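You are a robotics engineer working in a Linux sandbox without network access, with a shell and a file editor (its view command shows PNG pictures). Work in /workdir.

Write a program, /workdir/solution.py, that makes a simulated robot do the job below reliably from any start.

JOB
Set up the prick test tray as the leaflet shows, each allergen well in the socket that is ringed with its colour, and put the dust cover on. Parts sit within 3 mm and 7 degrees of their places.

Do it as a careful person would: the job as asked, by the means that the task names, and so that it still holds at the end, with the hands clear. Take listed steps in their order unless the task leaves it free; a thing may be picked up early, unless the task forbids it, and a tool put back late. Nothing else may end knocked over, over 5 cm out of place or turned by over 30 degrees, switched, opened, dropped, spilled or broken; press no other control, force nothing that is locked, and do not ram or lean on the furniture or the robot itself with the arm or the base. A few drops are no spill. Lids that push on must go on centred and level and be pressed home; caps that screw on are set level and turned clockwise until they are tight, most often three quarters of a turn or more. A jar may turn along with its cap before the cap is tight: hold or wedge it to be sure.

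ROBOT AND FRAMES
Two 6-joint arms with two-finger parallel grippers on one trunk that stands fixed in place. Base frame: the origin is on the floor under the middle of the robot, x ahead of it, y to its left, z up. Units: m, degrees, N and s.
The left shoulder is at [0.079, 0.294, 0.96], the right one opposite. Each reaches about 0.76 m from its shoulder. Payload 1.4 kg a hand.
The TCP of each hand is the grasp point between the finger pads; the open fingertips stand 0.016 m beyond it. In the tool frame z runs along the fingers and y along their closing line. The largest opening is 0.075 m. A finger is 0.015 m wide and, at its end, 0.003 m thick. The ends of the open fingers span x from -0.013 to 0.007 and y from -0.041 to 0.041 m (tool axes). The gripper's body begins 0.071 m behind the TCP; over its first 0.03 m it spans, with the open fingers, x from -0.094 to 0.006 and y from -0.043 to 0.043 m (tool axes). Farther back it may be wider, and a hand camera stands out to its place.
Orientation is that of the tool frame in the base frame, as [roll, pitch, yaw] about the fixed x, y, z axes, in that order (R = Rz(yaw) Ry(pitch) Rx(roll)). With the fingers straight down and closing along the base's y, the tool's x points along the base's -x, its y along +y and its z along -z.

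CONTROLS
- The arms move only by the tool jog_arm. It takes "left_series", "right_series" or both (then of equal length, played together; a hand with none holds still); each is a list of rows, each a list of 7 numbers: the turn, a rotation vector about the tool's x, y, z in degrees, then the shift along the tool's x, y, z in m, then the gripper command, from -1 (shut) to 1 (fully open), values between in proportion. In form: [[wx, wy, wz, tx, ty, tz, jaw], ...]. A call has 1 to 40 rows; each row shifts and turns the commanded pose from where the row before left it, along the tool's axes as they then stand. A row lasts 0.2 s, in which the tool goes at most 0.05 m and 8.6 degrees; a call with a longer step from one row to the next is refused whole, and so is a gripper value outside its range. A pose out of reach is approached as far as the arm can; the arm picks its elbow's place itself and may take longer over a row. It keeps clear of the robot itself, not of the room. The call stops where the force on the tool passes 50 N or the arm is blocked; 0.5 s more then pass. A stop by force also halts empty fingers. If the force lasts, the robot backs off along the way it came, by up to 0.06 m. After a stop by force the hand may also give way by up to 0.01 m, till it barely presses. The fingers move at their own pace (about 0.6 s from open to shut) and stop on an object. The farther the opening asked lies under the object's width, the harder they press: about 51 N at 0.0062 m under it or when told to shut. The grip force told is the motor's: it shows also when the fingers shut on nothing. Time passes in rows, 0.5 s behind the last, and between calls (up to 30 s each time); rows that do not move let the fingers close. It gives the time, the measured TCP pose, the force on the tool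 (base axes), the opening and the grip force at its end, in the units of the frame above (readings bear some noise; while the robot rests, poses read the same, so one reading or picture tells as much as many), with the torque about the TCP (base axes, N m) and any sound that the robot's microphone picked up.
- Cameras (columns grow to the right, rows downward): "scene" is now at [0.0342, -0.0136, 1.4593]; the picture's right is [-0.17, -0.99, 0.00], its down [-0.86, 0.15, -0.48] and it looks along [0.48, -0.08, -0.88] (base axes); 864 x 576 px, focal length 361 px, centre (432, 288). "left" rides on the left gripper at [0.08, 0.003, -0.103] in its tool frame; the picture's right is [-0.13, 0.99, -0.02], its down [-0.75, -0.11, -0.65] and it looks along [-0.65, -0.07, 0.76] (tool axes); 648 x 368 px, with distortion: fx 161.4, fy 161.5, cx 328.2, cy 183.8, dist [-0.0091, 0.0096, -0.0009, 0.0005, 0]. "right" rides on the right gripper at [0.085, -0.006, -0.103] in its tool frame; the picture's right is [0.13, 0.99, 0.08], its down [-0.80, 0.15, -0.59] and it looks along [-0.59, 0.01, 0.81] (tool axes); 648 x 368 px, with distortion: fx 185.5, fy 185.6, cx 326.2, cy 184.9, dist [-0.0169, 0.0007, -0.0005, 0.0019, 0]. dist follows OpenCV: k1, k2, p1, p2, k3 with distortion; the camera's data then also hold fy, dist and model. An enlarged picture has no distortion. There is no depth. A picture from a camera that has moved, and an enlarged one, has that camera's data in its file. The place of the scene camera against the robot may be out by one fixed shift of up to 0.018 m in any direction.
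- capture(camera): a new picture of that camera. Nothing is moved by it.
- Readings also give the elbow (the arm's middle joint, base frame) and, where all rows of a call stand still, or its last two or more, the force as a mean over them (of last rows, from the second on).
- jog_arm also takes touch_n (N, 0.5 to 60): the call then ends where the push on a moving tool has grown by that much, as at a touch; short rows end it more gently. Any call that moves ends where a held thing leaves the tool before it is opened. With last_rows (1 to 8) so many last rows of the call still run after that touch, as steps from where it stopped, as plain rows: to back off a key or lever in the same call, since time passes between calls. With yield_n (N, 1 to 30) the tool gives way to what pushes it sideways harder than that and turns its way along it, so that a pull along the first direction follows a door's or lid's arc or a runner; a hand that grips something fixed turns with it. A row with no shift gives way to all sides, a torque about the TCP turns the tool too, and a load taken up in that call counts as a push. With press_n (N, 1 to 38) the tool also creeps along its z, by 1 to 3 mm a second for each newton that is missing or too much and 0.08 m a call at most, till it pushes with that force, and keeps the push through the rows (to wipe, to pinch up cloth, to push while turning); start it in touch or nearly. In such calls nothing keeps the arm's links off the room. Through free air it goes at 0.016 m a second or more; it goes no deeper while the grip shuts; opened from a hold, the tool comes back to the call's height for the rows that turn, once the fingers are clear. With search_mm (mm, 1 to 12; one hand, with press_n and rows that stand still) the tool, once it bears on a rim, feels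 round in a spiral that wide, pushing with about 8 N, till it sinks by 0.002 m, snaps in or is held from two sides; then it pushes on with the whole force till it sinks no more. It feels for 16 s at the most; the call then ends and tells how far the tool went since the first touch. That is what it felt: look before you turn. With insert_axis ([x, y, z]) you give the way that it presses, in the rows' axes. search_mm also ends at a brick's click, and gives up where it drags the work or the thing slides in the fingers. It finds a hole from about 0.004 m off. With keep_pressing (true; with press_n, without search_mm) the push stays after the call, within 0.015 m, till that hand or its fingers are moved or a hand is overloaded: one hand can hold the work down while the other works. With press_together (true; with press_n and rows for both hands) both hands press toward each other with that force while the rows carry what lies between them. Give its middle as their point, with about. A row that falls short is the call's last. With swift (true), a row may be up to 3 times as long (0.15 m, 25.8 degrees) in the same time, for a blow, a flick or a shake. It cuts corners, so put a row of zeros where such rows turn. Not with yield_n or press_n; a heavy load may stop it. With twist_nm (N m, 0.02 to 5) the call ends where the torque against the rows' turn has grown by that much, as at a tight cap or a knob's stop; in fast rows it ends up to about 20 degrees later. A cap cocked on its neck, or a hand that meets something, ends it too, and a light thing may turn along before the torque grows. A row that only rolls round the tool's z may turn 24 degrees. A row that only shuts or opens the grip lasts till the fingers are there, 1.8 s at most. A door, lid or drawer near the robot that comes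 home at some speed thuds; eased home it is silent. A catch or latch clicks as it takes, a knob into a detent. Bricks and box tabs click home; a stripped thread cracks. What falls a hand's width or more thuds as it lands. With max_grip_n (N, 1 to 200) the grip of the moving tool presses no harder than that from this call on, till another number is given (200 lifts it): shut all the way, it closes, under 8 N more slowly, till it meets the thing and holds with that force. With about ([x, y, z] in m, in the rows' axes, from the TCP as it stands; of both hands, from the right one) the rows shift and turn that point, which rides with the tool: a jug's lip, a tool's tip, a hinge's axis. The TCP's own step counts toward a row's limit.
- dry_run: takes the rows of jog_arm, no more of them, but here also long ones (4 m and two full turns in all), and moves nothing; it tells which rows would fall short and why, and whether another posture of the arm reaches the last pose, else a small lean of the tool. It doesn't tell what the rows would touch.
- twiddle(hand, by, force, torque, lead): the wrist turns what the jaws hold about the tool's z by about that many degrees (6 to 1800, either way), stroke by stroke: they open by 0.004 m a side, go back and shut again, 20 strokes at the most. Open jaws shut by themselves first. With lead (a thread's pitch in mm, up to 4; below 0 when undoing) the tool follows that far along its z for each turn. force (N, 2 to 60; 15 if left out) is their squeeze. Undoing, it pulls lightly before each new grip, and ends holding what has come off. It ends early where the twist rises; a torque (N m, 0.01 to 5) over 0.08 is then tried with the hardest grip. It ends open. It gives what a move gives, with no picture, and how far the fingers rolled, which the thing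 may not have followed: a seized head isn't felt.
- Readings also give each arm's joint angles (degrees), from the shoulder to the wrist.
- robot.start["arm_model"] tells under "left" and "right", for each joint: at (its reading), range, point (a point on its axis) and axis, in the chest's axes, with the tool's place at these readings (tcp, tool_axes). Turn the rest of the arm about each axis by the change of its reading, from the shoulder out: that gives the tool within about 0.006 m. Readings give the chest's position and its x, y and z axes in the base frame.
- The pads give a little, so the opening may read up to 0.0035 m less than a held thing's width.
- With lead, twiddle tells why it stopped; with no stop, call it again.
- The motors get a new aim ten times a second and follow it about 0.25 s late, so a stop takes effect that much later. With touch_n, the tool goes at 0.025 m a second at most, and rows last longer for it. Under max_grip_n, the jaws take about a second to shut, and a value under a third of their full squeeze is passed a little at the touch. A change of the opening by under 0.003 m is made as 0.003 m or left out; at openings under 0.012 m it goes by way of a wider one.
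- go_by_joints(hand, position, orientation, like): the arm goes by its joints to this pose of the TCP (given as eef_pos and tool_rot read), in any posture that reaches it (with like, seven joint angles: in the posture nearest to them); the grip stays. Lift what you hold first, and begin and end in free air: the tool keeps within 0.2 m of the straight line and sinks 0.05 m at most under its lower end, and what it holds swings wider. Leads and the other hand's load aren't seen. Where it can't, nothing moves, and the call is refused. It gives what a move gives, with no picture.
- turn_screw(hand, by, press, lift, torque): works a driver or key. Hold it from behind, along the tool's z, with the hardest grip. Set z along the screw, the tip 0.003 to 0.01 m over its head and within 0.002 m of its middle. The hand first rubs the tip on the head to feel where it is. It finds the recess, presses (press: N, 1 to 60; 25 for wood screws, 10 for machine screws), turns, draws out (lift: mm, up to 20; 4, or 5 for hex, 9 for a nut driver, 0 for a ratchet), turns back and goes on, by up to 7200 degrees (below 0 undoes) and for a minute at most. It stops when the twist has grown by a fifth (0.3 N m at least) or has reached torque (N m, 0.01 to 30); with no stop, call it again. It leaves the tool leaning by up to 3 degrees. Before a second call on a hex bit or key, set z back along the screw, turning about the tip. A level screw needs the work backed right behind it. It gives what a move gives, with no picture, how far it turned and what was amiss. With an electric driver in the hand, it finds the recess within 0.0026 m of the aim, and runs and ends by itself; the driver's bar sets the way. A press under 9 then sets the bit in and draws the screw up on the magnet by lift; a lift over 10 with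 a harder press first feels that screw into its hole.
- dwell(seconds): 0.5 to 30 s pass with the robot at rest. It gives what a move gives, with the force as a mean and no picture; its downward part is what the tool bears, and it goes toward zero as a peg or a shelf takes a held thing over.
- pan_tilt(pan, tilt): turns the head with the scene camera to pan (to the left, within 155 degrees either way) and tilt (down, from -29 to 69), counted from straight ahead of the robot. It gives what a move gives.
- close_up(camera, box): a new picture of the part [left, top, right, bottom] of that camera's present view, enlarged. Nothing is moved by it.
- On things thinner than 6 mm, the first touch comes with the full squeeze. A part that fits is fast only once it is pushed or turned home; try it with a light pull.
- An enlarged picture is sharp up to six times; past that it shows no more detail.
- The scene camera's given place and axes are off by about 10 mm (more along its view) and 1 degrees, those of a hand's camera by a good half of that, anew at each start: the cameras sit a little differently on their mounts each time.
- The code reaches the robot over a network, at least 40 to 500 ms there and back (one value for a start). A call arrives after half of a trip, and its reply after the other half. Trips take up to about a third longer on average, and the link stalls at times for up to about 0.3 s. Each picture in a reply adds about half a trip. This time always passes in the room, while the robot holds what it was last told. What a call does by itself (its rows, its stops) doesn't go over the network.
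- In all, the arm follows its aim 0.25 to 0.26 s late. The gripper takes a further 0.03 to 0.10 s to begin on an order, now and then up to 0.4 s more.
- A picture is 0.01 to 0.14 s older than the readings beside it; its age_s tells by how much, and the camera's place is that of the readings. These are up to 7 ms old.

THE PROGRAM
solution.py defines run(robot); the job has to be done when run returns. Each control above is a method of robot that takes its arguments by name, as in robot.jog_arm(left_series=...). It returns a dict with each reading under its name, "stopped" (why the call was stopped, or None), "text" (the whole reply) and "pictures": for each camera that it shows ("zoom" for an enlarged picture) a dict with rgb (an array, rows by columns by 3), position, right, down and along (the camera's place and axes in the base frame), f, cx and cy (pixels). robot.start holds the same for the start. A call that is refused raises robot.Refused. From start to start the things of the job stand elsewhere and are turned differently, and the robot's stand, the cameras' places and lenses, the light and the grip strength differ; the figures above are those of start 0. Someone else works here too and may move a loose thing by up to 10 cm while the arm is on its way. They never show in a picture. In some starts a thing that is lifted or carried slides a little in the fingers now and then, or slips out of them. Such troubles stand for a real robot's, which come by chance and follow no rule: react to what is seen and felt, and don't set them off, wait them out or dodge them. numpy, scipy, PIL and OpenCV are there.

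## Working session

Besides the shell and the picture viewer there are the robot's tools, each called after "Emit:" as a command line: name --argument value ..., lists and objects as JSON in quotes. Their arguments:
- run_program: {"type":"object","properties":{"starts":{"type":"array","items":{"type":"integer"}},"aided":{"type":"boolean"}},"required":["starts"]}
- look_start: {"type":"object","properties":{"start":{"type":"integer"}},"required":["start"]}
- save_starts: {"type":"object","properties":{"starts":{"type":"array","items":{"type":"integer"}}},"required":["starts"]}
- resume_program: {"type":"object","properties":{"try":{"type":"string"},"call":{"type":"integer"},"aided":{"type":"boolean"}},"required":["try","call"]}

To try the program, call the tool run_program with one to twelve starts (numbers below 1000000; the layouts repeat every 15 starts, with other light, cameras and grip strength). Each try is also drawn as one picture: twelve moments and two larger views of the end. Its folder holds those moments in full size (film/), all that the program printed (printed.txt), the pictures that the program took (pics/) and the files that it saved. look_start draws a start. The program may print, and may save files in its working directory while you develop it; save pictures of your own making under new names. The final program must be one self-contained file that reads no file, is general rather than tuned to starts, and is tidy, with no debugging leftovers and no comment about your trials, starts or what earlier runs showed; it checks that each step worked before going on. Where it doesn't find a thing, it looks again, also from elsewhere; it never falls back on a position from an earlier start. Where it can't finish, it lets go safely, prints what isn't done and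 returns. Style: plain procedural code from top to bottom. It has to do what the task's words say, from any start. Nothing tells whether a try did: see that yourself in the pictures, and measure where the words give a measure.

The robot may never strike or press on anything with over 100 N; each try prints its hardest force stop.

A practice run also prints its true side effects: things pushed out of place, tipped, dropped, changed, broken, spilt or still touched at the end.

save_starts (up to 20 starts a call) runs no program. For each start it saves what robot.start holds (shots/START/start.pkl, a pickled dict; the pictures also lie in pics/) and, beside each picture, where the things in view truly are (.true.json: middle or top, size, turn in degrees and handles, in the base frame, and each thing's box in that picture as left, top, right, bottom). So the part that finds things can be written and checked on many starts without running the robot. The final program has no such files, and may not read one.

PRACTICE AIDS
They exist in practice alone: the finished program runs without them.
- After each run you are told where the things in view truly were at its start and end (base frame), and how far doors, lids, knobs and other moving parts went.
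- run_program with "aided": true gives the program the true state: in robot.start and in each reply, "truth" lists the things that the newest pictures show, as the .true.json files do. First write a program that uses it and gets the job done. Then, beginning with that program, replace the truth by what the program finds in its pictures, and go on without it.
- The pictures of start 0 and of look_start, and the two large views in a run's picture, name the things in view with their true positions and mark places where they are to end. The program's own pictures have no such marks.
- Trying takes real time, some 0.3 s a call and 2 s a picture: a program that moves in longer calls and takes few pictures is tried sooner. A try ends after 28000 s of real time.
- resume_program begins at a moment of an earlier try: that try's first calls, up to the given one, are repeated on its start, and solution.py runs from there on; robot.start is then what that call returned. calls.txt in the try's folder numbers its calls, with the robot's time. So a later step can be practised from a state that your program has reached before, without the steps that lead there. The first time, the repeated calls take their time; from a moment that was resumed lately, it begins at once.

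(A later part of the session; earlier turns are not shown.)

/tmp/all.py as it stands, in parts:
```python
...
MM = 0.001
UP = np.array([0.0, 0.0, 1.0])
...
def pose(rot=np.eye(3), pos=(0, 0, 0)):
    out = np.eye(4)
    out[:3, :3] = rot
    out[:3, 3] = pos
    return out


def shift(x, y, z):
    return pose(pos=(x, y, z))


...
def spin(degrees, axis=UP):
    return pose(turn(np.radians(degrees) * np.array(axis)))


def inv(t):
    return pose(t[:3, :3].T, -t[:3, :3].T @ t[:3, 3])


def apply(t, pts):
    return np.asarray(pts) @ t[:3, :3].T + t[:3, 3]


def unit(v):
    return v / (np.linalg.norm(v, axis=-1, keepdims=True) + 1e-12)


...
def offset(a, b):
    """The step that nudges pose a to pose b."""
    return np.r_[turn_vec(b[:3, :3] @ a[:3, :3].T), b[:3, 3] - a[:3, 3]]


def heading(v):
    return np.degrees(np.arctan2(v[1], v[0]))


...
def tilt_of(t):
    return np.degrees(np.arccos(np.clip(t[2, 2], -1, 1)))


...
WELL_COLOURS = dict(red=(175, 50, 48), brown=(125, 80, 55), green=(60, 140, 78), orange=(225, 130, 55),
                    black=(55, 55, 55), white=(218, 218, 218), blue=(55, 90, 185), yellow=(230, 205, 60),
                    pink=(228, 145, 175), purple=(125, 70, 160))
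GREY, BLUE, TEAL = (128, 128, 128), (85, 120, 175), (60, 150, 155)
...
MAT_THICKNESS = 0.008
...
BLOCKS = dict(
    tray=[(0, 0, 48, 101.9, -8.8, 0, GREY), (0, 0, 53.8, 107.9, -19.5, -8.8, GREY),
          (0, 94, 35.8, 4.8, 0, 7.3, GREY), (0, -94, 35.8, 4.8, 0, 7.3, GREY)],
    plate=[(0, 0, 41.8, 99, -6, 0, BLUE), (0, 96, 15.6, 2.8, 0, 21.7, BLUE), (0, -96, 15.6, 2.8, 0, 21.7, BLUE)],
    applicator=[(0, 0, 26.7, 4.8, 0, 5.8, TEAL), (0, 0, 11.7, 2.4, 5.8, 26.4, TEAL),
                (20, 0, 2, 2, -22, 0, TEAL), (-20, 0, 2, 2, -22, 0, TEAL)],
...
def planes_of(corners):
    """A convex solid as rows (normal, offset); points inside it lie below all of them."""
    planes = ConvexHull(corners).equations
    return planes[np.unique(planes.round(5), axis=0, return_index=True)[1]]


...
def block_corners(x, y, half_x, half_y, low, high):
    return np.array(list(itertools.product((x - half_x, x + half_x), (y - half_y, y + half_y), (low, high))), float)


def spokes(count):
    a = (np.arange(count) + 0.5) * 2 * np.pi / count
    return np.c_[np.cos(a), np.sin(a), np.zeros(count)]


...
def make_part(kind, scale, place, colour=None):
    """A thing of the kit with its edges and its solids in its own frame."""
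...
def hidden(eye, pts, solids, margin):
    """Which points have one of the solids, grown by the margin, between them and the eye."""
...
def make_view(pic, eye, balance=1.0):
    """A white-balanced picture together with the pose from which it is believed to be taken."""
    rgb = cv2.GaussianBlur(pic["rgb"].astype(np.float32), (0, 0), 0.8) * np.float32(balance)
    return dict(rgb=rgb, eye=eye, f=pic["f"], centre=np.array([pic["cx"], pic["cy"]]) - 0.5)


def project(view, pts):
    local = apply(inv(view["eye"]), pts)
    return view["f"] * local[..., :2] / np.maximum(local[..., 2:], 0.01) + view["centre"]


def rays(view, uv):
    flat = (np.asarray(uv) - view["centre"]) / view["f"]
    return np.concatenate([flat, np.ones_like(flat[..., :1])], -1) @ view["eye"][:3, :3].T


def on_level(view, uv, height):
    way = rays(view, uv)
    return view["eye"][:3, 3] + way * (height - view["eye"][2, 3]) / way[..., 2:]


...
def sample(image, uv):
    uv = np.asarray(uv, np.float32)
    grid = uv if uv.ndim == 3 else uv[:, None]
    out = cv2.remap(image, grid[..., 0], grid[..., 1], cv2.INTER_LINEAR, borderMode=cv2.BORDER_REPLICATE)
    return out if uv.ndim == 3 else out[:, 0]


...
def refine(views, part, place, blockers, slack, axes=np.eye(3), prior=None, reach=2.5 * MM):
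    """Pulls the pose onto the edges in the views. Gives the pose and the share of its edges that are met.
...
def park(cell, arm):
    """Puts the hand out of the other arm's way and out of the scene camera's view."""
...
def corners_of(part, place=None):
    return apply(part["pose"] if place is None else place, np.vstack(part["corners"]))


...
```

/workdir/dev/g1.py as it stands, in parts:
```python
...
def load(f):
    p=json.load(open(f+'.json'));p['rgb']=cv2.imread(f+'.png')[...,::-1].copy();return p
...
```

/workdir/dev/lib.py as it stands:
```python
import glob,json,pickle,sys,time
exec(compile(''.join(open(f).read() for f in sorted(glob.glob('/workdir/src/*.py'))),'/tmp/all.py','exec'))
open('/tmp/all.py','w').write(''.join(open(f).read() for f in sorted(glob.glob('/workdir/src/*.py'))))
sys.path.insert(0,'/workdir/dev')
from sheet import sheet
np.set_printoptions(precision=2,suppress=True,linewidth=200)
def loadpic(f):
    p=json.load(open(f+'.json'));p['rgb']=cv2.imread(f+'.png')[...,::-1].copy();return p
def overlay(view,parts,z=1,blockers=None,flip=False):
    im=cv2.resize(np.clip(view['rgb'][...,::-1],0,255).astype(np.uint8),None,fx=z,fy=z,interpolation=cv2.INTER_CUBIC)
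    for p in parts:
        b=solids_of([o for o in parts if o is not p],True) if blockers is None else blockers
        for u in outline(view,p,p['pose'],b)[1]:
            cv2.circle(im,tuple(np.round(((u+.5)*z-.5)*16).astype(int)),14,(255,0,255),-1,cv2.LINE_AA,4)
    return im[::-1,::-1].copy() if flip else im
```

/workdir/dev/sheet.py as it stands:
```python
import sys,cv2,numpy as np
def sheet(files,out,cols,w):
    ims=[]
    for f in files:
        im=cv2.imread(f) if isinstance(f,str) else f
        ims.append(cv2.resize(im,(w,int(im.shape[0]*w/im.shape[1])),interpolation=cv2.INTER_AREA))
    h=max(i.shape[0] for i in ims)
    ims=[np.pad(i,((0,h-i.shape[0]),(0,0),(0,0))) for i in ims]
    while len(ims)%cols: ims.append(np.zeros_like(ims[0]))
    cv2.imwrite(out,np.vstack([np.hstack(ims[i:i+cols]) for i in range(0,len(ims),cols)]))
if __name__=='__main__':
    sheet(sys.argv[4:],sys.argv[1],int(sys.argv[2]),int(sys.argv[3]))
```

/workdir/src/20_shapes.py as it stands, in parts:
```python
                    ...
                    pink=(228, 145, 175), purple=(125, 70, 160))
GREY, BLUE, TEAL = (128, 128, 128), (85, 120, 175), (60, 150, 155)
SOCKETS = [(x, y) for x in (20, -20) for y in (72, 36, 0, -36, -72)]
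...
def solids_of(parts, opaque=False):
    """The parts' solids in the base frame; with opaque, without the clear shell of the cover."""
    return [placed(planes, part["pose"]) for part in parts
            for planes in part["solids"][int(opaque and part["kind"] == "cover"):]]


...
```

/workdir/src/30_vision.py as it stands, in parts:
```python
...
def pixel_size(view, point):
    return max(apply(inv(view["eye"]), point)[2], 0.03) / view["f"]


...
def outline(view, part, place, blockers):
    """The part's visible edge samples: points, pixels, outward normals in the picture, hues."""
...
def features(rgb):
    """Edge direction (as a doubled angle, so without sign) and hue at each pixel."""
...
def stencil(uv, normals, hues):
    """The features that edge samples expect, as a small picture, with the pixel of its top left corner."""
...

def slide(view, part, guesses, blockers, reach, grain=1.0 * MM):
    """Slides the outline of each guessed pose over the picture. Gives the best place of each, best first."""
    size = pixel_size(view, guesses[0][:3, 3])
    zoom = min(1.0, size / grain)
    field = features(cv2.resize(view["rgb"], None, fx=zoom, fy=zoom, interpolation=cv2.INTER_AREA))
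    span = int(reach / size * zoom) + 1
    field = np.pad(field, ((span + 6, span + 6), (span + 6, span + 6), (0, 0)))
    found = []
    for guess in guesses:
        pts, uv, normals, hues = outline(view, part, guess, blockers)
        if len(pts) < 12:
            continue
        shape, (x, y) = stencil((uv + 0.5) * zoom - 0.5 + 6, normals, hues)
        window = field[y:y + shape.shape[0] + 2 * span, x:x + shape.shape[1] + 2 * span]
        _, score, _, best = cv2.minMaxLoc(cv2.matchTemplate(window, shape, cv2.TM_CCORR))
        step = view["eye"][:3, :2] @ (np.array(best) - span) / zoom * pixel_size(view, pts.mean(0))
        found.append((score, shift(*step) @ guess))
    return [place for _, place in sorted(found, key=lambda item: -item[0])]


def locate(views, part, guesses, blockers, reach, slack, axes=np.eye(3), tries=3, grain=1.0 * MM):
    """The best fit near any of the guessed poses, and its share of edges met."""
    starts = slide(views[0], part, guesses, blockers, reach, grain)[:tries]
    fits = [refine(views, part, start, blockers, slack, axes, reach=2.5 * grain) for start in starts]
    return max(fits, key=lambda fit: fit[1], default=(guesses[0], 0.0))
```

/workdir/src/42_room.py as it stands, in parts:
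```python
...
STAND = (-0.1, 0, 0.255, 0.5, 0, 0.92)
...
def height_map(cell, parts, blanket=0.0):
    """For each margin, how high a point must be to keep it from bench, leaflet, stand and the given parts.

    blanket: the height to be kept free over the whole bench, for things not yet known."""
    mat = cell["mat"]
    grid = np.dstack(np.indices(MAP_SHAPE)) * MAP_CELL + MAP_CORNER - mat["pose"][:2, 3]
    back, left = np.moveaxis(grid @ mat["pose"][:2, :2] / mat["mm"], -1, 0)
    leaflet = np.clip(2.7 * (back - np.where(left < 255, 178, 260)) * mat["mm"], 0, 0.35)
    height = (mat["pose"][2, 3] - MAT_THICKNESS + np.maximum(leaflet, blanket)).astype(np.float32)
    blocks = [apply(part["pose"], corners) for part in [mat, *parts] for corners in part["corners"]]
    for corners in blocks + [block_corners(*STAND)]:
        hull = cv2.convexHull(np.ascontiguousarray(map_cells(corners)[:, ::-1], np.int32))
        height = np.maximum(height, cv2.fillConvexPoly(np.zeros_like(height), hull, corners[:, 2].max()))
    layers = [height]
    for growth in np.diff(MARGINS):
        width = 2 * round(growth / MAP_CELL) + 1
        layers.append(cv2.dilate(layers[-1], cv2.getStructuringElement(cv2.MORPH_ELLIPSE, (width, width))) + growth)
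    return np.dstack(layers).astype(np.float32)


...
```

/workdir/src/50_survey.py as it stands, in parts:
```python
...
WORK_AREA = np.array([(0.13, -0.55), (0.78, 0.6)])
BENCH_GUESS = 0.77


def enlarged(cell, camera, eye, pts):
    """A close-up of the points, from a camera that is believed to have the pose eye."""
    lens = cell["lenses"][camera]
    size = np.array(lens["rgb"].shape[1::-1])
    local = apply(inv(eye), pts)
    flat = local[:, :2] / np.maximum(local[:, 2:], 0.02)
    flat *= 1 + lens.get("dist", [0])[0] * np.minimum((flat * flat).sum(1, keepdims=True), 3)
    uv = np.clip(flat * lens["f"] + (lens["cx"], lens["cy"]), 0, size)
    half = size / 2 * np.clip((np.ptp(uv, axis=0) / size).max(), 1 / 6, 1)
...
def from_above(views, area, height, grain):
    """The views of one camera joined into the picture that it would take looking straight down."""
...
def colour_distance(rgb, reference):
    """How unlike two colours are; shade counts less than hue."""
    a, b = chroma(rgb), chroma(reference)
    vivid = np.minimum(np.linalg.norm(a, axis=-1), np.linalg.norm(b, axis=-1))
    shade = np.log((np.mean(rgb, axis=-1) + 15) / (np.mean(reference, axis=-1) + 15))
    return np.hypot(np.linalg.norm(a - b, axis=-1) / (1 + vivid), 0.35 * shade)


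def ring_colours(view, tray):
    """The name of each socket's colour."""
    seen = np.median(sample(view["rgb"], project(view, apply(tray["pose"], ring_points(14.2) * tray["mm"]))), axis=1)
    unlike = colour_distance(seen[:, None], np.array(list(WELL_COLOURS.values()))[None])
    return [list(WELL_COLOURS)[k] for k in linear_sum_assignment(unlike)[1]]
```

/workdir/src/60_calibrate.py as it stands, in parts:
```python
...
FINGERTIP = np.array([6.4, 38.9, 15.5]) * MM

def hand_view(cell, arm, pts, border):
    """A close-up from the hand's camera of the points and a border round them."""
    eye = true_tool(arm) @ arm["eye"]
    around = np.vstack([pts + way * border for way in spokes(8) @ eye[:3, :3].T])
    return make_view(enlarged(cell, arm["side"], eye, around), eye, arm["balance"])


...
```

View /tmp/a.png

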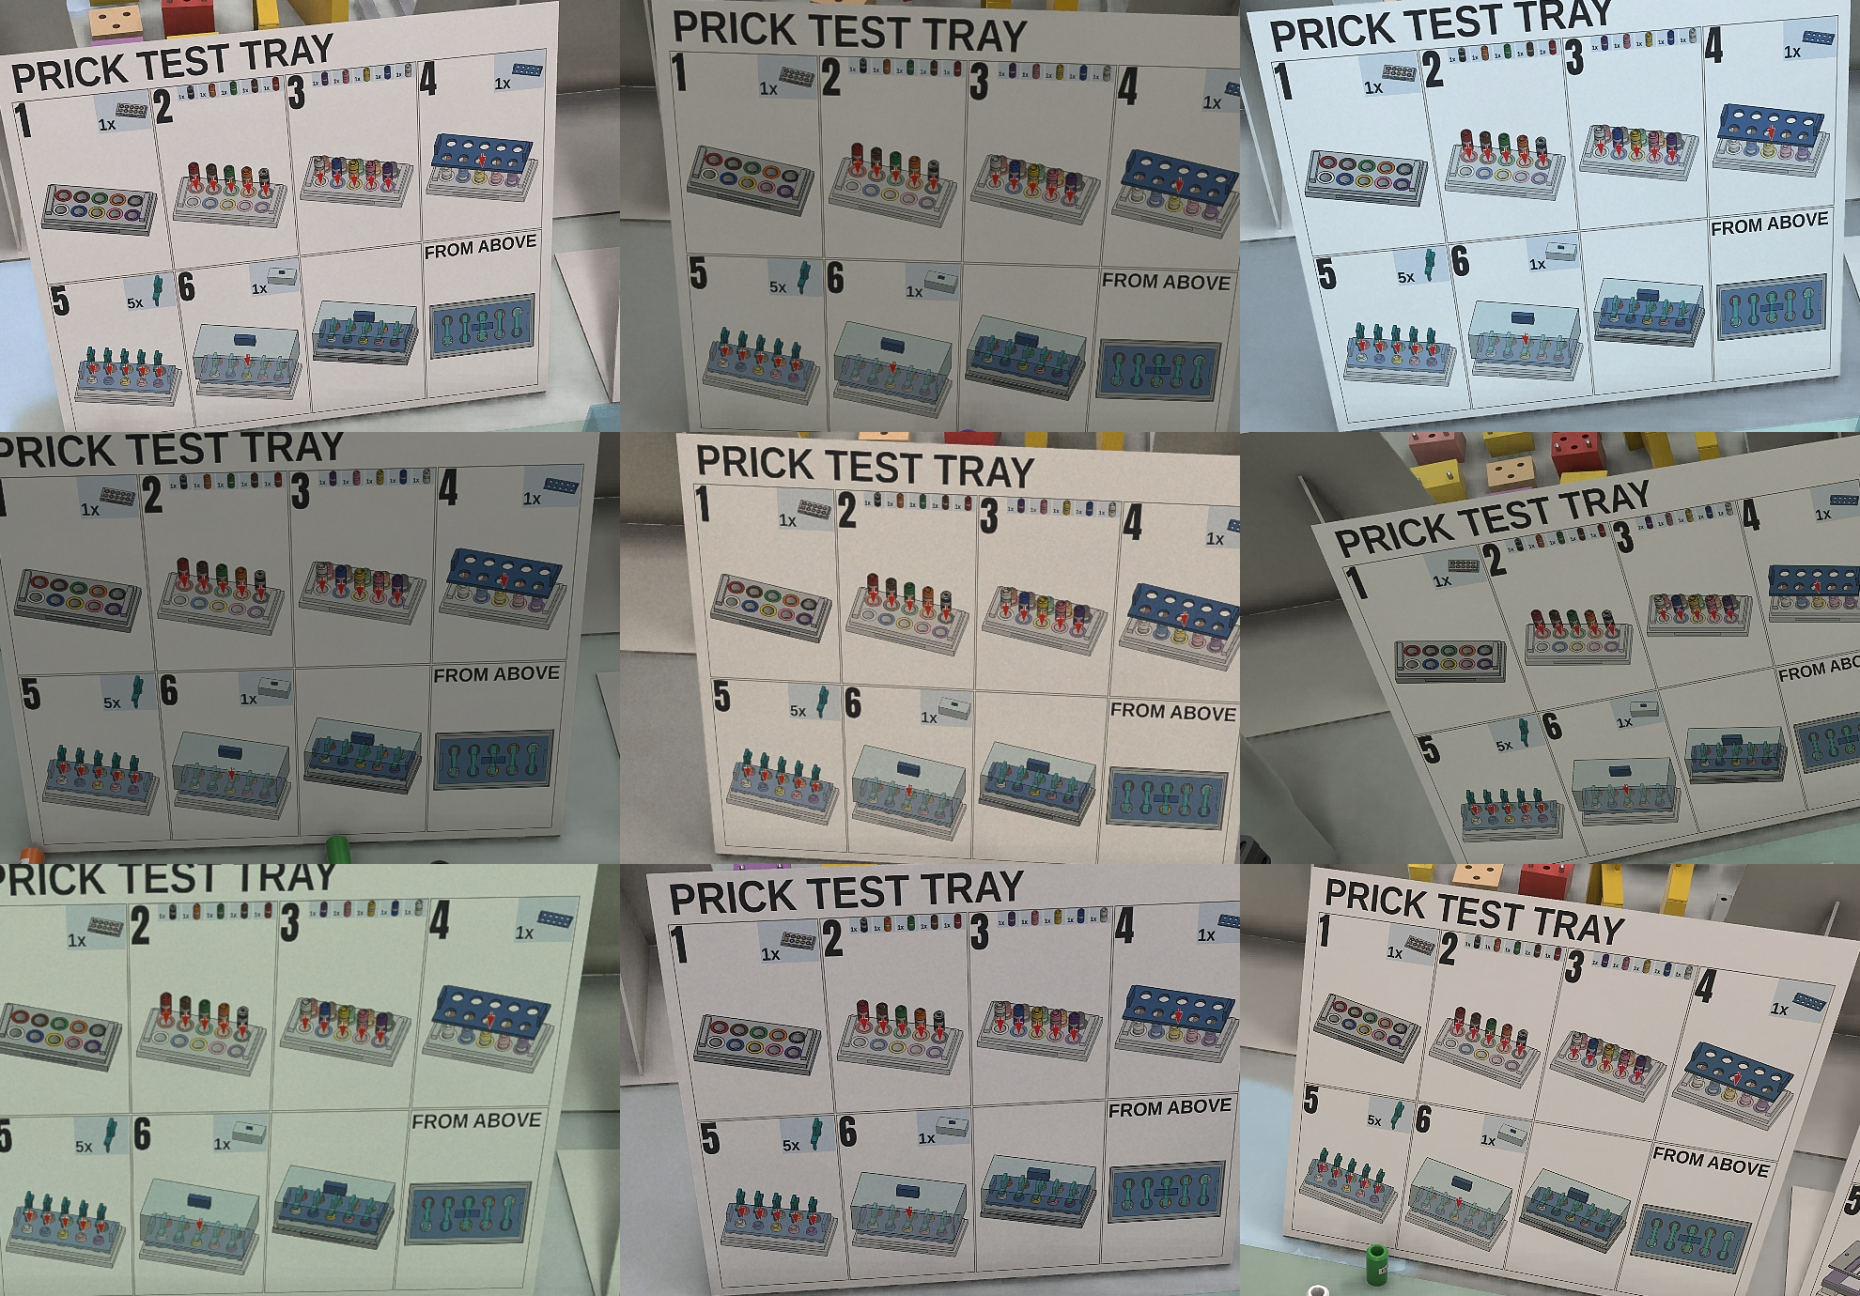

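```bash
cd /workdir && cat >> src/60_calibrate.py <<'EOF'


def fingertip_shift(arm, pics):
    """How far the open fingertips lie from where the camera's data put them; None if the pictures don't tell.

    The pictures have different backgrounds, so what is dark in all of them is finger."""
    view = make_view(pics[0], arm["mount"])
    light = cv2.GaussianBlur(np.max([p["rgb"].max(2) / np.percentile(p["rgb"], 85) for p in pics], axis=0), (0, 0), 1)
    tips, ways = FINGERTIP * [(1, 1, 1), (1, -1, 1)], []
    for tip in tips:
        ahead = unit(np.cross(tip - arm["mount"][:3, 3], (0, -1, 0)))
        along, across = np.meshgrid(np.arange(12, -20, -0.1), np.arange(-14, 14, 0.1), indexing="ij")
        pts = tip + (along[..., None] * ahead + across[..., None] * (0, 1, 0)) * MM
        patch = sample(light, project(view, pts))
        dark = (patch < np.percentile(patch, (4, 60)).mean()).astype(np.uint8)
        _, labels, stats, _ = cv2.connectedComponentsWithStats(cv2.morphologyEx(dark, cv2.MORPH_OPEN, np.ones((7, 7))))
        if len(stats) < 2:
            return None
        finger = labels == 1 + np.argmax(stats[1:, cv2.CC_STAT_AREA])
        end = finger & (along > along[finger].max() - 1.5)
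        if along[end].max() > 11 or np.ptp(across[end]) > 6:
            return None
        ways.append(unit(pts[end].mean(0) - arm["mount"][:3, 3]))
    ranges = np.linalg.lstsq(np.c_[ways[0], -ways[1]], tips[0] - tips[1], rcond=None)[0]
    return arm["mount"][:3, 3] + ranges @ ways / 2 - tips.mean(0)


def place_scene_camera(cell, pic):
    """Corrects the scene camera's pose by the tray, whose place the arms have measured."""
    tray, view = cell["tray"], make_view(pic, cell["eye"], cell["balance"])
    eye, (*middle, yaw, scale) = view["eye"][:3, 3], cell["first_guess"]
    guess = shift(*eye + (middle - eye) * cell["scale"] / scale) @ spin(yaw)
    place, _ = refine([view], tray, guess, [], [3, 3, 3, 20, 20, 20], reach=4 * MM)
    cell["eye"] = tray["pose"] @ inv(place) @ view["eye"]
EOF
sed -i 's/^def hand_view(cell, arm, pts, border):/FINGERTIP = np.array([6.4, 38.9, 15.5]) * MM\n\n\ndef hand_view(cell, arm, pts, border):/' src/60_calibrate.py
cd dev && cat > t4.py <<'EOF'
from c1 import *
np.set_printoptions(precision=1)
A=[];out={}
LP={0:[(13,102),(545,49),(539,384),(545,392)],4:[(31,62),(606,10),(593,368),(600,376)],10:[(43,61),(617,33),(602,394),(610,403)]}
for n in N:
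    L=pickle.load(open(f'../cal/{n}/log.pkl','rb'));c=L['cell']
    for s,arm in c['arms'].items():
        P=[p for g,p in L['fingers'][s] if g>.07];r=[fingertip_shift(arm,pp) for pp in(P,P[:2],P[2:])]
        print(n,s,[g for g,p in L['fingers'][s]][:4],*[None if x is None else x*1000 for x in r]);A.append(r[0])
    e0=c['eye'].copy();place_scene_camera(c,L['tray']);o=offset(e0,c['eye']);print('   scene',np.degrees(o[:3]),o[3:]*1000)
    c.pop('lenses');out[n]=(c,L['tiles'])
    if n in LP:
        v=make_view(L['leaflet'],inv(c['mat']['pose'])@c['eye']);uv=np.array(LP[n])*660/620+[100,60];e=v['eye'][:3,3];R=rays(v,uv)
        b=on_level(v,uv[3],-.008);y=b[1]+.007;tr=e+R[1]*(y-e[1])/R[1][1];tl=on_level(v,uv[0],tr[2])
        print('   leaflet',b/c['mat']['mm'],tr/c['mat']['mm'],tl/c['mat']['mm'])
        if n==4:
            bl=on_level(v,np.array((104,422))*660/620+[100,60],-.001);print(bl/c['mat']['mm'],(e+R[0]*(bl[1]-e[1])/R[0][1])/c['mat']['mm'])
        if n==10:
            bl=on_level(v,np.array((96,423))*660/620+[100,60],-.001);print(bl/c['mat']['mm'],(e+R[0]*(bl[1]-e[1])/R[0][1])/c['mat']['mm'])
A=np.array([a for a in A if a is not None]);print(A.mean(0)*1000,A.std(0)*1000)
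pickle.dump(out,open('/workdir/cal/tiles.pkl','wb'))
EOF
python3 t4.py
```

```text
0 left [0.0745, 0.0202, 0.0, 0.0747] [  7.2   0.9 -10.2] [  7.2   0.9 -10.1] [ 7.3  1.1 -9.5]
0 right [0.075, 0.02, 0.0, 0.0745] [-0.2 -3.8 -1.7] [-0.2 -3.8 -1.6] [-0.  -3.8 -1.9]
   scene [ 0.1 -0.4  1.6] [-23.9   7.7  26.2]
   leaflet [ 208.3 -187.5   -8.4] [ 360.1 -180.2  235.2] [355.  249.8 235.2]
1 left [0.075, 0.0203, 0.0, 0.0747] [-2.4  2.6 -1.7] [-2.2  2.6 -2. ] [-2.5  2.6 -1.5]
1 right [0.0749, 0.0198, 0.0, 0.075] [-2.5  6.6  1.8] [-2.3  6.6  1.5] [-2.7  6.6  2. ]
   scene [-0.8  0.1  1.9] [ 8.6  4.  -3.7]
4 left [0.075, 0.0203, 0.0, 0.075] [2.  1.1 0.4] [1.8 1.  0.8] None
4 right [0.075, 0.0205, 0.0, 0.075] [-6.2  2.1 -0.6] [-4.9  1.6 -1.6] None
   scene [-0.8  0.3 -1.1] [  1.2   6.8 -10. ]
   leaflet [ 219.1 -207.7   -8.6] [ 360.5 -200.2  253.8] [351.8 238.8 253.8]
[221.4 243.6  -1.1] [377.3 243.6 237.4]
5 left [0.075, 0.02, 0.0, 0.075] [-4.4  1.9  9.9] [-4.3  1.9  9.8] [-4.4  2.  10. ]
5 right [0.075, 0.0198, 0.0, 0.0747] [-8.3  2.4  5. ] [-8.3  2.4  5. ] [-8.4  2.5  5. ]
   scene [-0.4 -0.2 -0.8] [17.3 -9.  -7.7]
6 left [0.0749, 0.0205, 0.0, 0.0749] [-6.3  1.4  3. ] [-6.3  1.4  2.8] [-6.4  1.4  3. ]
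6 right [0.0749, 0.0198, 0.0, 0.0749] [ 3.6 -1.  -9.2] [ 3.5 -1.1 -9.1] None
   scene [ 0.1 -1.   0.3] [-11.2 -13.7   1.5]
8 left [0.0749, 0.0199, 0.0, 0.0749] [ 5.8  2.  -5. ] [ 5.7  2.  -4.9] None
8 right [0.0749, 0.0195, 0.0, 0.0749] [ 4.7  3.7 -0.6] [ 4.7  3.7 -0.6] None
   scene [ 0.6  0.  -0.3] [ 5.3 -6.4  7.1]
9 left [0.0745, 0.0201, 0.0, 0.0751] [ 1.4  2.  -9. ] [ 1.5  2.  -9.1] [ 1.3  2.  -8.9]
9 right [0.0748, 0.0201, 0.0, 0.0751] [-3.6 -3.6  2.6] [-3.6 -3.6  2.6] [-3.7 -3.6  2.6]
   scene [ 0.2  0.5 -0. ] [-21.2   3.3  -0.5]
10 left [0.0747, 0.0196, 0.0, 0.0751] [-8.4 -6.9 -0.3] [-8.4 -6.9 -0.3] [-10.9  -6.    5.4]
10 right [0.0744, 0.0196, 0.0, 0.0751] [-1.5 -0.2 -1.6] [-1.4 -0.2 -1.7] [-1.5 -0.2 -1.6]
   scene [-1.2  0.4  0.2] [-7.  17.3 -1.2]
   leaflet [ 193.3 -210.8   -8.3] [ 371.4 -203.6  213.7] [371.7 221.8 213.7]
[205.7 219.6  -1. ] [359.5 219.6 222.5]
11 left [0.0745, 0.0204, 0.0, 0.075] [-5.   4.2 -1.4] [-4.8  4.2 -1.6] [-5.1  4.2 -1.2]
11 right [0.0745, 0.0203, 0.0, 0.0745] [ 8.4 -0.9  0.7] [ 8.2 -0.8  0.9] [ 8.5 -0.9  0.4]
   scene [0.9 0.1 2. ] [ 8.4 -9.1  8.4]
13 left [0.0749, 0.0195, 0.0, 0.0749] [ 0.8 -4.6  1.4] [ 0.8 -4.6  1.3] [ 0.8 -4.6  1.4]
13 right [0.0749, 0.0203, 0.0, 0.0749] [ 0.2 -9.8 10.3] [ 0.2 -9.8 10.4] [ 0.2 -9.8 10.4]
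   scene [-0.2  0.2 -2.1] [ 1.6 -9.6 -1.6]
[-0.7  0.  -0.3] [4.9 3.9 5.3]
```

```bash
cd /workdir && python3 - <<'EOF'
s=open('src/30_vision.py').read()
a=s.index('def slide(');b=s.index('def locate(')
s=s[:a]+'''def slide(view, part, guesses, blockers, reach, grain=1.0 * MM, peaks=1):
    """Slides the outline of each guessed pose over the picture. Gives the best places of each, best first."""
    size = pixel_size(view, guesses[0][:3, 3])
    zoom = min(1.0, size / grain)
    field = features(cv2.resize(view["rgb"], None, fx=zoom, fy=zoom, interpolation=cv2.INTER_AREA))
    span = int(reach / size * zoom) + 1
    field = np.pad(field, ((span + 6, span + 6), (span + 6, span + 6), (0, 0)))
    found = []
    for guess in guesses:
        pts, uv, normals, hues = outline(view, part, guess, blockers)
        if len(pts) < 12:
            continue
        shape, (x, y) = stencil((uv + 0.5) * zoom - 0.5 + 6, normals, hues)
        window = field[y:y + shape.shape[0] + 2 * span, x:x + shape.shape[1] + 2 * span]
        scores = cv2.matchTemplate(window, shape, cv2.TM_CCORR)
        tops = np.argwhere(scores == cv2.dilate(scores, np.ones((9, 9))))
        for top in tops[np.argsort(-scores[tuple(tops.T)])[:peaks]]:
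            step = view["eye"][:3, :2] @ (top[::-1] - span) / zoom * pixel_size(view, pts.mean(0))
            found.append((scores[tuple(top)], shift(*step) @ guess))
    return [place for _, place in sorted(found, key=lambda item: -item[0])]


'''+s[b:]
open('src/30_vision.py','w').write(s)
s=open('src/42_room.py').read()
s=s.replace("2.7 * (back - np.where(left < 255, 178, 260))","1.8 * (back - np.where(left < 270, 180, 250))")
open('src/42_room.py','w').write(s)
EOF
cat >> src/50_survey.py <<'EOF'


def floor_under(cell, point):
    """The height of the mat or of the bench at this place."""
    mat = cell["mat"]
    on_mat = (np.abs(apply(inv(mat["pose"]), point)[:2]) < np.array(BLOCKS["mat"][0][2:4]) * mat["mm"]).all()
    return mat["pose"][2, 3] - (0 if on_mat else MAT_THICKNESS)


def at_height(view, place, height):
    """The pose moved along its line of sight to this height."""
    return pose(place[:3, :3], on_level(view, project(view, place[:3, 3]), height))


def scan(view, part, turns, height, area, tile, grain, count):
    """The likeliest distinct places of the part in an area of the picture from above, a few poses for each."""
    xs, ys = (np.linspace(low, high, 2 * int((high - low) / tile) + 3)[1::2] for low, high in area.T)
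    guesses = [shift(x, y, height) @ t for x in xs for y in ys for t in turns]
    groups = []
    for place in slide(view, part, guesses, [], 0.55 * tile, grain, 3)[:40 * count]:
        near = [group for group in groups if np.linalg.norm((group[0] - place)[:2, 3]) < 17 * MM]
        if near:
            near[0].append(place)
        elif len(groups) < count:
            groups.append([place])
    return [group[:3] for group in groups]


def well_colour(view, part, place, blockers):
    """The colour of a well's wall beside its label, and how evenly the wall shows it."""
    wall = np.vstack([spokes(16) * 9.5 + UP * z for z in (-14, -10, 9, 12, 15, 17.5)]) * part["mm"]
    eye = apply(inv(place), view["eye"][:3, 3])
    facing = (unit(wall * (1, 1, 0)) @ unit(eye * (1, 1, 0)) > 0.5) | (wall[:, 2] > 17 * part["mm"]) & (eye[2] > 0)
    pts = apply(place, wall[facing])
    pts = pts[~hidden(view["eye"][:3, 3], pts, blockers, 0)]
    if len(pts) < 6:
        return np.array(GREY, float), 0.0
    seen = sample(view["rgb"], project(view, pts))
    colour = np.median(seen, axis=0)
    return colour, float((colour_distance(seen, colour) < 0.22).mean())


LYING = spin(90, (0, 1, 0))
FLAT_SLACK = [0.2, 0.2, 10, 5, 5, 0.2]


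def well_candidates(cell, view, area, blockers):
    """Places where something shaped like a well stands or lies: pose, score and colour."""
    part = make_part("well", cell["scale"], None)
    turns = [np.eye(4)] + [spin(yaw) @ LYING for yaw in range(-90, 90, 15)]
    height = cell["mat"]["pose"][2, 3] + 12 * MM
    found = []
    for group in scan(view, part, turns, height, area, 0.08, 0.9 * MM, 60):
        fits = []
        for place in group + [pose(pos=group[0][:3, 3]), group[0] @ spin(180, (1, 0, 0))]:
            if tilt_of(place) < 135:
                rest = floor_under(cell, place[:3, 3]) + (19 if tilt_of(place) < 45 else 10) * part["mm"]
                place, score = refine([view], part, at_height(view, place, rest), blockers, FLAT_SLACK)
                colour, even = well_colour(view, part, place, blockers)
                fits.append((place, score * (0.5 + even / 2), colour))
        found.append(max(fits, key=lambda fit: fit[1]))
    return found
EOF
cd dev && cat > t5.py <<'EOF'
from lib import *
D=pickle.load(open('../cal/tiles.pkl','rb'));R={}
for n,(c,tiles) in D.items():
    t=time.time()
    m=apply(c['mat']['pose'],block_corners(0,0,.23,.40,0,0))[:,:2];area=np.array([m.min(0),m.max(0)])
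    v=from_above([make_view(p,c['eye'],c['balance']) for p in tiles],area,c['mat']['pose'][2,3],.6*MM);t1=time.time()
    F=well_candidates(c,v,area,[planes_of(block_corners(*STAND))])
    U=colour_distance(np.array([f[2] for f in F])[None],np.array(list(WELL_COLOURS.values()))[:,None]*.8)
    S=np.array([f[1] for f in F]);r,k=linear_sum_assignment(U-S)
    print(n,round(t1-t,1),round(time.time()-t1,1),'idx',k,'\n  S',S[k],'U',U[r,k],'lying',[list(WELL_COLOURS)[i] for i in r if tilt_of(F[k[i]][0])>45]);rest=np.setdiff1d(range(len(F)),k)
    print('  margin',(S-U)[r,k]-(S-U)[:,rest].max(1),'best other',np.sort(S[rest])[::-1][:4])
    R[n]=(c,v,area,F,k)
pickle.dump(R,open('/tmp/t5.pkl','wb'))
C=np.array([[R[n][3][j][2] for j in R[n][4]] for n in R]);print(np.median(C,0).round().tolist())
EOF
python3 t5.py
```

```text
0 0.2 6.6 idx [ 2  8  3  0  1 55  7  4  6  5] 
  S [0.78 0.81 0.81 0.74 0.8  0.57 0.79 0.74 0.81 0.81] U [0.2  0.2  0.25 0.12 0.08 0.06 0.18 0.08 0.12 0.28] lying ['white']
  margin [0.67 0.57 0.43 0.59 0.38 0.06 0.51 0.6  0.55 0.55] best other [0.66 0.57 0.55 0.53]
1 0.1 5.5 idx [0 9 6 4 7 8 2 1 3 5] 
  S [0.68 0.49 0.77 0.67 0.78 0.78 0.82 0.72 0.8  0.76] U [0.21 0.16 0.12 0.1  0.12 0.13 0.13 0.27 0.14 0.22] lying ['brown']
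  margin [0.65 0.33 0.62 0.56 0.44 0.22 0.63 0.49 0.46 0.39] best other [0.53 0.53 0.45 0.44]
4 0.1 6.4 idx [5 1 0 2 8 9 4 3 6 7] 
  S [0.8  0.8  0.8  0.78 0.76 0.68 0.82 0.78 0.83 0.8 ] U [0.25 0.27 0.16 0.2  0.1  0.07 0.24 0.21 0.1  0.25] lying ['white']
  margin [0.74 0.37 0.48 0.56 0.33 0.13 0.46 0.54 0.57 0.54] best other [0.63 0.61 0.52 0.52]
5 0.1 5.9 idx [3 2 9 8 5 7 1 4 6 0] 
  S [0.67 0.77 0.65 0.74 0.76 0.74 0.68 0.68 0.79 0.79] U [0.32 0.19 0.15 0.08 0.14 0.08 0.3  0.31 0.1  0.21] lying ['green', 'orange']
  margin [0.13 0.51 0.4  0.6  0.3  0.24 0.19 0.48 0.53 0.61] best other [0.57 0.56 0.52 0.47]
6 0.1 6.1 idx [0 4 9 3 7 8 6 2 5 1] 
  S [0.69 0.79 0.65 0.77 0.82 0.75 0.76 0.74 0.83 0.8 ] U [0.26 0.2  0.09 0.14 0.07 0.11 0.22 0.15 0.14 0.32] lying ['green']
  margin [0.64 0.58 0.72 0.63 0.46 0.23 0.47 0.71 0.44 0.46] best other [0.55 0.5  0.45 0.44]
8 0.1 7.3 idx [4 7 6 0 8 9 2 3 5 1] 
  S [0.72 0.79 0.69 0.76 0.81 0.81 0.76 0.72 0.77 0.77] U [0.24 0.24 0.2  0.13 0.07 0.1  0.22 0.19 0.14 0.27] lying []
  margin [0.64 0.52 0.44 0.6  0.39 0.27 0.44 0.64 0.46 0.56] best other [0.6  0.57 0.55 0.52]
9 0.1 5.5 idx [6 5 3 7 1 9 0 4 8 2] 
  S [0.76 0.76 0.79 0.71 0.8  0.79 0.79 0.71 0.8  0.79] U [0.15 0.14 0.14 0.11 0.11 0.15 0.16 0.18 0.14 0.23] lying []
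  margin [0.8  0.53 0.57 0.48 0.47 0.24 0.47 0.41 0.53 0.66] best other [0.49 0.48 0.44 0.44]
10 0.1 5.9 idx [2 4 0 9 5 8 7 1 6 3] 
  S [0.71 0.79 0.8  0.6  0.81 0.73 0.75 0.74 0.83 0.74] U [0.17 0.16 0.14 0.11 0.14 0.08 0.2  0.09 0.11 0.25] lying ['orange']
  margin [0.67 0.6  0.57 0.45 0.37 0.22 0.48 0.57 0.53 0.55] best other [0.59 0.56 0.51 0.49]
11 0.1 6.9 idx [1 7 6 0 2 8 5 3 4 9] 
  S [0.75 0.77 0.77 0.74 0.78 0.81 0.75 0.71 0.78 0.79] U [0.2  0.24 0.16 0.18 0.11 0.11 0.27 0.15 0.1  0.09] lying ['purple']
  margin [0.65 0.5  0.56 0.59 0.24 0.27 0.43 0.5  0.47 0.77] best other [0.62 0.6  0.56 0.52]
13 0.1 5.4 idx [3 6 7 4 0 9 1 2 8 5] 
  S [0.7  0.77 0.83 0.7  0.8  0.76 0.79 0.72 0.53 0.79] U [0.22 0.23 0.12 0.18 0.13 0.1  0.21 0.13 0.19 0.23] lying []
  margin [0.63 0.51 0.67 0.48 0.47 0.23 0.54 0.52 0.18 0.69] best other [0.53 0.47 0.45 0.45]
[[104.0, 45.0, 40.0], [70.0, 56.0, 40.0], [47.0, 90.0, 53.0], [129.0, 80.0, 38.0], [38.0, 44.0, 40.0], [139.0, 140.0, 131.0], [42.0, 61.0, 98.0], [131.0, 114.0, 40.0], [136.0, 87.0, 97.0], [71.0, 53.0, 87.0]]
```

```bash
cd /workdir && python3 - <<'EOF'
s=open('src/50_survey.py').read()
a=s.index('LYING = spin(90')
s=s[:a]+'''def candidates(cell, view, kind, area, blockers):
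    """Where in the area something of this shape rests: pose, score and colour of each find, best first."""
    part = make_part(kind, cell["scale"], None, cell["tray"]["colour"] if kind == "tray" else None)
    yaw_step, tile, grain, count, slack = SEARCH[kind]
    turns = [spin(yaw) @ tilt for tilt, _, span in RESTS[kind] for yaw in np.arange(0, span, yaw_step)]
    found = []
    for group in scan(view, part, turns, cell["mat"]["pose"][2, 3] + RESTS[kind][0][1] * MM, area, blockers,
                      tile * MM, grain * MM, count):
        fits = []
        for place in group + [pose(pos=group[0][:3, 3])] * (kind == "well"):
            height = floor_under(cell, place[:3, 3]) + RESTS[kind][int(tilt_of(place) > 45)][1] * part["mm"]
            fits.append(judged(view, part, at_height(view, place, height), blockers, slack, 2.5 * grain * MM))
        found.append(max(fits, key=lambda fit: fit[1]))
    return sorted(found, key=lambda fit: -fit[1])


def judged(view, part, place, blockers, slack, reach=2.5 * MM):
    place, score = refine([view], part, place, blockers, slack, reach=reach)
    colour, even = well_colour(view, part, place, blockers) if part["kind"] == "well" else (None, 1)
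    return place, score * (0.5 + even / 2), colour


def likeness(part, fit):
    """How well a find passes for this very part."""
    _, score, colour = fit
    return score if colour is None else score + 0.1 - colour_distance(colour, WELL_COLOURS[part["colour"]])


def known_parts(cell, *without):
    return [p for p in [cell["tray"], cell["rack"], *cell["parts"]]
            if p["pose"] is not None and all(p is not other for other in without)]


def area_round(pts, border):
    return np.array([pts[:, :2].min(0) - border, pts[:, :2].max(0) + border])


def overview(cell, area):
    """Parks the arms and joins close-ups of the area into one picture from above."""
    for arm in cell["arms"].values():
        park(cell, arm)
    height, counts = cell["mat"]["pose"][2, 3], np.ceil((area[1] - area[0]) / (0.32, 0.31)).astype(int)
    half = (area[1] - area[0]) / counts / 2
    tiles = [block_corners(*area[0] + half * (2 * np.array(k) + 1), *half, height, height + 0.04)
             for k in np.ndindex(*counts)]
    views = [make_view(enlarged(cell, "scene", cell["eye"], tile), cell["eye"], cell["balance"]) for tile in tiles]
    return from_above(views, area + [(0, -0.02), (0.04, 0.02)], height, 0.6 * MM)


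def scene_blockers(cell, *without):
    return solids_of(known_parts(cell, *without), opaque=True) + [planes_of(block_corners(*STAND))]


def survey(cell, border=0.08):
    """Checks that each part is where it was last seen, and searches on and round the mat for those that are not."""
    area = area_round(corners_of(cell["mat"]), border)
    view = overview(cell, area)
    mat, parts = cell["mat"], [cell["tray"], cell["rack"], *cell["parts"]]
    mat["pose"], _ = locate([view], mat, [mat["pose"]], [], 0.02, [0.01, 0.01, 1, 5, 5, 0.01], grain=2 * MM)
    lost = [p for p in parts if p["pose"] is None or not p.get("seated") and p is not cell["tray"]
            and likeness(p, judged(view, p, p["pose"], scene_blockers(cell, p), SEARCH[p["kind"]][-1])) < 0.55]
    for part in lost:
        part["pose"] = None
    for kind in ("plate", "cover", "applicator", "rack", "well"):
        wanted = [p for p in lost if p["kind"] == kind]
        if wanted:
            taken = [p["pose"] for p in known_parts(cell) if p["kind"] == kind] + cell["false_finds"]
            finds = [f for f in candidates(cell, view, kind, area, scene_blockers(cell))
                     if all(np.linalg.norm((f[0] - t)[:3, 3]) > 10 * MM for t in taken)]
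            worth = np.array([[likeness(part, find) for find in finds] for part in wanted])
            for i, k in zip(*linear_sum_assignment(-worth)):
                wanted[i]["pose"] = finds[k][0] if worth[i, k] > 0.3 else None
                wanted[i]["worth"] = (worth[i, k], np.delete(worth[i], linear_sum_assignment(-worth)[1]).max(initial=0), k)
'''
s=s.replace("def scan(view, part, turns, height, area, tile, grain, count):","def scan(view, part, turns, height, area, blockers, tile, grain, count):")
s=s.replace('''        elif len(groups) < count:
''','''        elif len(groups) < count and not hidden(view["eye"][:3, 3], place[None, :3, 3] + 15 * MM * UP, blockers, 0)[0]:
''')
s=s.replace('''BENCH_GUESS = 0.77
''','''BENCH_GUESS = 0.77
LYING = spin(90, (0, 1, 0))
# The ways in which a thing can rest: its tilt, its height over the floor, the turn after which it looks alike.
RESTS = dict(well=[(np.eye(4), 19, 1), (LYING, 10, 180)], plate=[(np.eye(4), 17.9, 180)],
             applicator=[(np.eye(4), 26, 180), (spin(90, (1, 0, 0)), 4.8, 360)],
             cover=[(np.eye(4), 0, 180)], rack=[(np.eye(4), 26, 180)], tray=[(np.eye(4), 22.3, 360)])
# How to search for it: yaw step, tile and grain in millimetres, finds to examine, slack of their fit.
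SEARCH = dict(well=(15, 80, 0.9, 70, [0.2, 0.2, 10, 5, 5, 0.2]), applicator=(12, 160, 1.2, 12, [3, 3, 10, 5, 5, 0.5]),
              plate=(3, 300, 2.2, 3, [3, 3, 5, 10, 10, 5]), cover=(4, 110, 2.5, 4, [0.1, 0.1, 5, 10, 10, 0.1]),
              rack=(3, 200, 2.0, 6, [0.1, 0.1, 5, 10, 10, 0.1]), tray=(4, 300, 2.2, 3, [0.01, 0.01, 5, 10, 10, 0.01]))
''')
s=s.replace('''    unlike = colour_distance(seen[:, None], np.array(list(WELL_COLOURS.values()))[None])''','''    unlike = colour_distance(seen[:, None], 1.3 * np.array(list(WELL_COLOURS.values()))[None])''')
open('src/50_survey.py','w').write(s)
s=open('src/20_shapes.py').read()
a=s.index('WELL_COLOURS');b=s.index('GREY, BLUE')
s=s[:a]+'''WELL_COLOURS = dict(red=(110, 44, 40), brown=(74, 56, 41), green=(46, 94, 55), orange=(135, 82, 38),
                    black=(40, 43, 41), white=(148, 148, 142), blue=(41, 62, 105), yellow=(137, 118, 40),
                    pink=(141, 89, 102), purple=(74, 52, 92))
'''+s[b:]
open('src/20_shapes.py','w').write(s)
EOF
cd dev && cat > t6.py <<'EOF'
import lib
from lib import *
D=pickle.load(open('../cal/tiles.pkl','rb'));R={};ims=[]
oc=lib.candidates
def cand(*a):
    t=time.time();r=oc(*a);TT[a[2]]=round(time.time()-t,1);cand.r=r;return r
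lib.candidates=cand
for n,(c,tiles) in D.items():
    if len(sys.argv)>1 and str(n) not in sys.argv[1:]: continue
    def ov(c,area):
        ov.v=from_above([make_view(p,c['eye'],c['balance']) for p in tiles],area+[(0,-.02),(.04,.02)],c['mat']['pose'][2,3],.6*MM);return ov.v
    lib.overview=ov;s=c['scale'];TT={};m0=c['mat']['pose'].copy()
    c.update(rack=make_part('rack',s,None),false_finds=[],parts=[make_part('well',s,None,k) for k in c['tray']['colour']]+[make_part(k,s,None) for k in['plate']+['applicator']*5+['cover']])
    survey(c);W=np.array([p['worth'] for p in c['parts']+[c['rack']]]);rel=lambda p:np.r_[(inv(c['tray']['pose'])@p['pose'])[:3,3]/s*1000,heading((inv(c['tray']['pose'])@p['pose'])[:,0])].round(1) if p['pose'] is not None else None
    print(n,TT,'\n ',W[:,0],'\n ',W[:,1],'\n  mat',rel(c['mat']),'rack',rel(c['rack']),'plate',rel(c['parts'][10]),'cover',rel(c['parts'][-1]))
    im=overlay(ov.v,known_parts(c)+[c['mat']])
    for f in cand.r[:16]: cv2.circle(im,tuple(project(ov.v,f[0][:3,3]).astype(int)),34,(0,0,255),2)
    ims.append(im);R[n]=c
if len(sys.argv)==1: pickle.dump(R,open('../cal/cells.pkl','wb'))
sheet([ims[0],ims[-1]],'/tmp/a.png',2,950)
EOF
python3 t6.py
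```

```text
0 {'plate': 2.4, 'cover': 7.3, 'applicator': 4.8, 'rack': 3.6, 'well': 7.4} 
  [0.8  0.84 0.74 0.8  0.87 0.61 0.84 0.82 0.87 0.83 0.95 0.6  0.59 0.59 0.59 0.58 0.77 0.56] 
  [0.   0.21 0.16 0.   0.43 0.61 0.28 0.01 0.24 0.21 0.66 0.42 0.42 0.42 0.42 0.42 0.32 0.54] 
  mat [-60.4 -14.8 -22.3  -0. ] rack [-29.6 -14.2   3.7  90. ] plate [-138.7    5.4   -4.2  169.1] cover [ -39.8 -257.1  -22.3   90. ]
1 {'plate': 2.7, 'cover': 5.7, 'applicator': 5.5, 'rack': 3.9, 'well': 6.9} 
  [0.7  0.35 0.75 0.73 0.82 0.83 0.87 0.51 0.83 0.81 0.93 0.67 0.68 0.67 0.65 0.63 0.77 0.51] 
  [0.27 0.3  0.2  0.41 0.5  0.65 0.23 0.31 0.3  0.26 0.66 0.47 0.47 0.47 0.47 0.47 0.45 0.48] 
  mat [-61.2 -16.1 -22.3  -0. ] rack [-29.8 -16.1   3.7  90. ] plate [-159.1   -6.3   -3.8   10.4] cover [ -40.  -257.1  -22.3   90. ]
4 {'plate': 2.7, 'cover': 5.6, 'applicator': 5.3, 'rack': 3.7, 'well': 6.8} 
  [0.84 0.77 0.82 0.76 0.82 0.67 0.84 0.76 0.88 0.88 0.92 0.64 0.63 0.64 0.62 0.62 0.79 0.51] 
  [0.   0.2  0.2  0.1  0.51 0.61 0.26 0.15 0.27 0.29 0.65 0.47 0.47 0.47 0.47 0.47 0.37 0.41] 
  mat [-61.1 -14.  -22.3  -0. ] rack [  -7.6 -154.9    3.7    0.1] plate [-132.9   -6.8   -4.   168.4] cover [ -39.9 -257.3  -22.3   90.1]
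5 {'plate': 2.5, 'cover': 5.4, 'applicator': 5.0, 'rack': 3.7, 'well': 7.0} 
  [0.62 0.85 0.64 0.71 0.78 0.79 0.63 0.6  0.86 0.86 0.88 0.64 0.65 0.67 0.64 0.63 0.85 0.49] 
  [0.06 0.29 0.18 0.   0.46 0.57 0.23 0.   0.43 0.25 0.62 0.44 0.44 0.44 0.44 0.44 0.39 0.48] 
  mat [-60.5 -16.3 -22.3  -0. ] rack [-28.4 -33.3   3.7  90.1] plate [-133.2   -8.9   -4.2    1. ] cover [ -49.  -257.8  -22.3   92.6]
6 {'plate': 2.6, 'cover': 5.3, 'applicator': 4.9, 'rack': 3.6, 'well': 6.6} 
  [0.73 0.83 0.68 0.82 0.83 0.8  0.8  0.8  0.88 0.78 0.94 0.67 0.65 0.66 0.65 0.65 0.86 0.84] 
  [0.   0.21 0.17 0.03 0.53 0.6  0.26 0.04 0.28 0.28 0.68 0.51 0.51 0.51 0.51 0.51 0.47 0.51] 
  mat [-61.2 -16.1 -22.3   0. ] rack [ -59.9 -155.1    3.7  180. ] plate [-143.2   16.2   -4.1    5.2] cover [ -90.8 -257.7  -22.3   85.4]
8 {'plate': 3.7, 'cover': 7.5, 'applicator': 6.5, 'rack': 6.5, 'well': 8.1} 
  [0.76 0.79 0.67 0.81 0.81 0.86 0.8  0.72 0.82 0.79 0.93 0.7  0.67 0.67 0.68 0.67 0.84 0.85] 
  [0.01 0.22 0.24 0.   0.44 0.6  0.26 0.   0.37 0.26 0.68 0.44 0.44 0.44 0.44 0.44 0.53 0.47] 
  mat [-61.1 -13.6 -22.3   0. ] rack [ -59.9 -155.     3.7    0.1] plate [-147.5   11.6   -3.8   -1.5] cover [ -39.9 -256.9  -22.3   90. ]
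9 {'plate': 2.5, 'cover': 5.6, 'applicator': 5.0, 'rack': 3.6, 'well': 7.0} 
  [0.74 0.77 0.82 0.78 0.87 0.82 0.86 0.6  0.83 0.83 0.89 0.58 0.57 0.56 0.56 0.55 0.8  0.61] 
  [0.   0.26 0.12 0.   0.45 0.64 0.26 0.   0.31 0.27 0.66 0.55 0.55 0.55 0.55 0.55 0.61 0.49] 
  mat [-61.3 -13.  -22.3   0. ] rack [ -78.2 -154.9    3.7    0. ] plate [-154.3  -17.4   -4.8    9.6] cover [ -39.9 -257.1  -22.3   90. ]
10 {'plate': 2.4, 'cover': 6.0, 'applicator': 5.7, 'rack': 3.8, 'well': 7.4} 
  [0.78 0.85 0.84 0.49 0.85 0.77 0.77 0.74 0.9  0.76 0.89 0.67 0.62 0.64 0.64 0.64 0.77 0.88] 
  [0.   0.17 0.19 0.   0.47 0.6  0.31 0.   0.26 0.23 0.62 0.49 0.49 0.49 0.49 0.49 0.36 0.48] 
  mat [-58.7 -16.3 -22.3  -0. ] rack [ -60.  -155.1    3.7    0.1] plate [-130.5    2.1   -3.2    0.9] cover [ -40.  -257.2  -22.3   89.9]
11 {'plate': 4.4, 'cover': 8.5, 'applicator': 6.5, 'rack': 6.1, 'well': 7.9} 
  [0.83 0.79 0.77 0.74 0.83 0.86 0.74 0.77 0.85 0.66 0.95 0.66 0.65 0.64 0.48 0.64 0.86 0.52] 
  [0.   0.32 0.16 0.   0.5  0.56 0.2  0.   0.33 0.26 0.67 0.48 0.48 0.48 0.48 0.48 0.41 0.51] 
  mat [-61.1 -15.3 -22.3  -0. ] rack [-29.9  15.6   3.7  90. ] plate [-132.2    5.9   -3.9  176.4] cover [ -39.9 -257.1  -22.3   90. ]
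13 {'plate': 2.6, 'cover': 5.7, 'applicator': 5.2, 'rack': 3.6, 'well': 6.6} 
  [0.72 0.83 0.89 0.74 0.82 0.84 0.86 0.77 0.55 0.86 0.89 0.63 0.63 0.62 0.62 0.59 0.78 0.52] 
  [0.   0.27 0.13 0.   0.44 0.57 0.27 0.08 0.29 0.24 0.64 0.46 0.46 0.46 0.46 0.46 0.23 0.51] 
  mat [-60.5 -13.4 -22.3   0. ] rack [-140.3 -155.1    3.7    0. ] plate [-129.5   15.1   -3.6  168.9] cover [-126.7 -273.4  -22.3   95.6]
```

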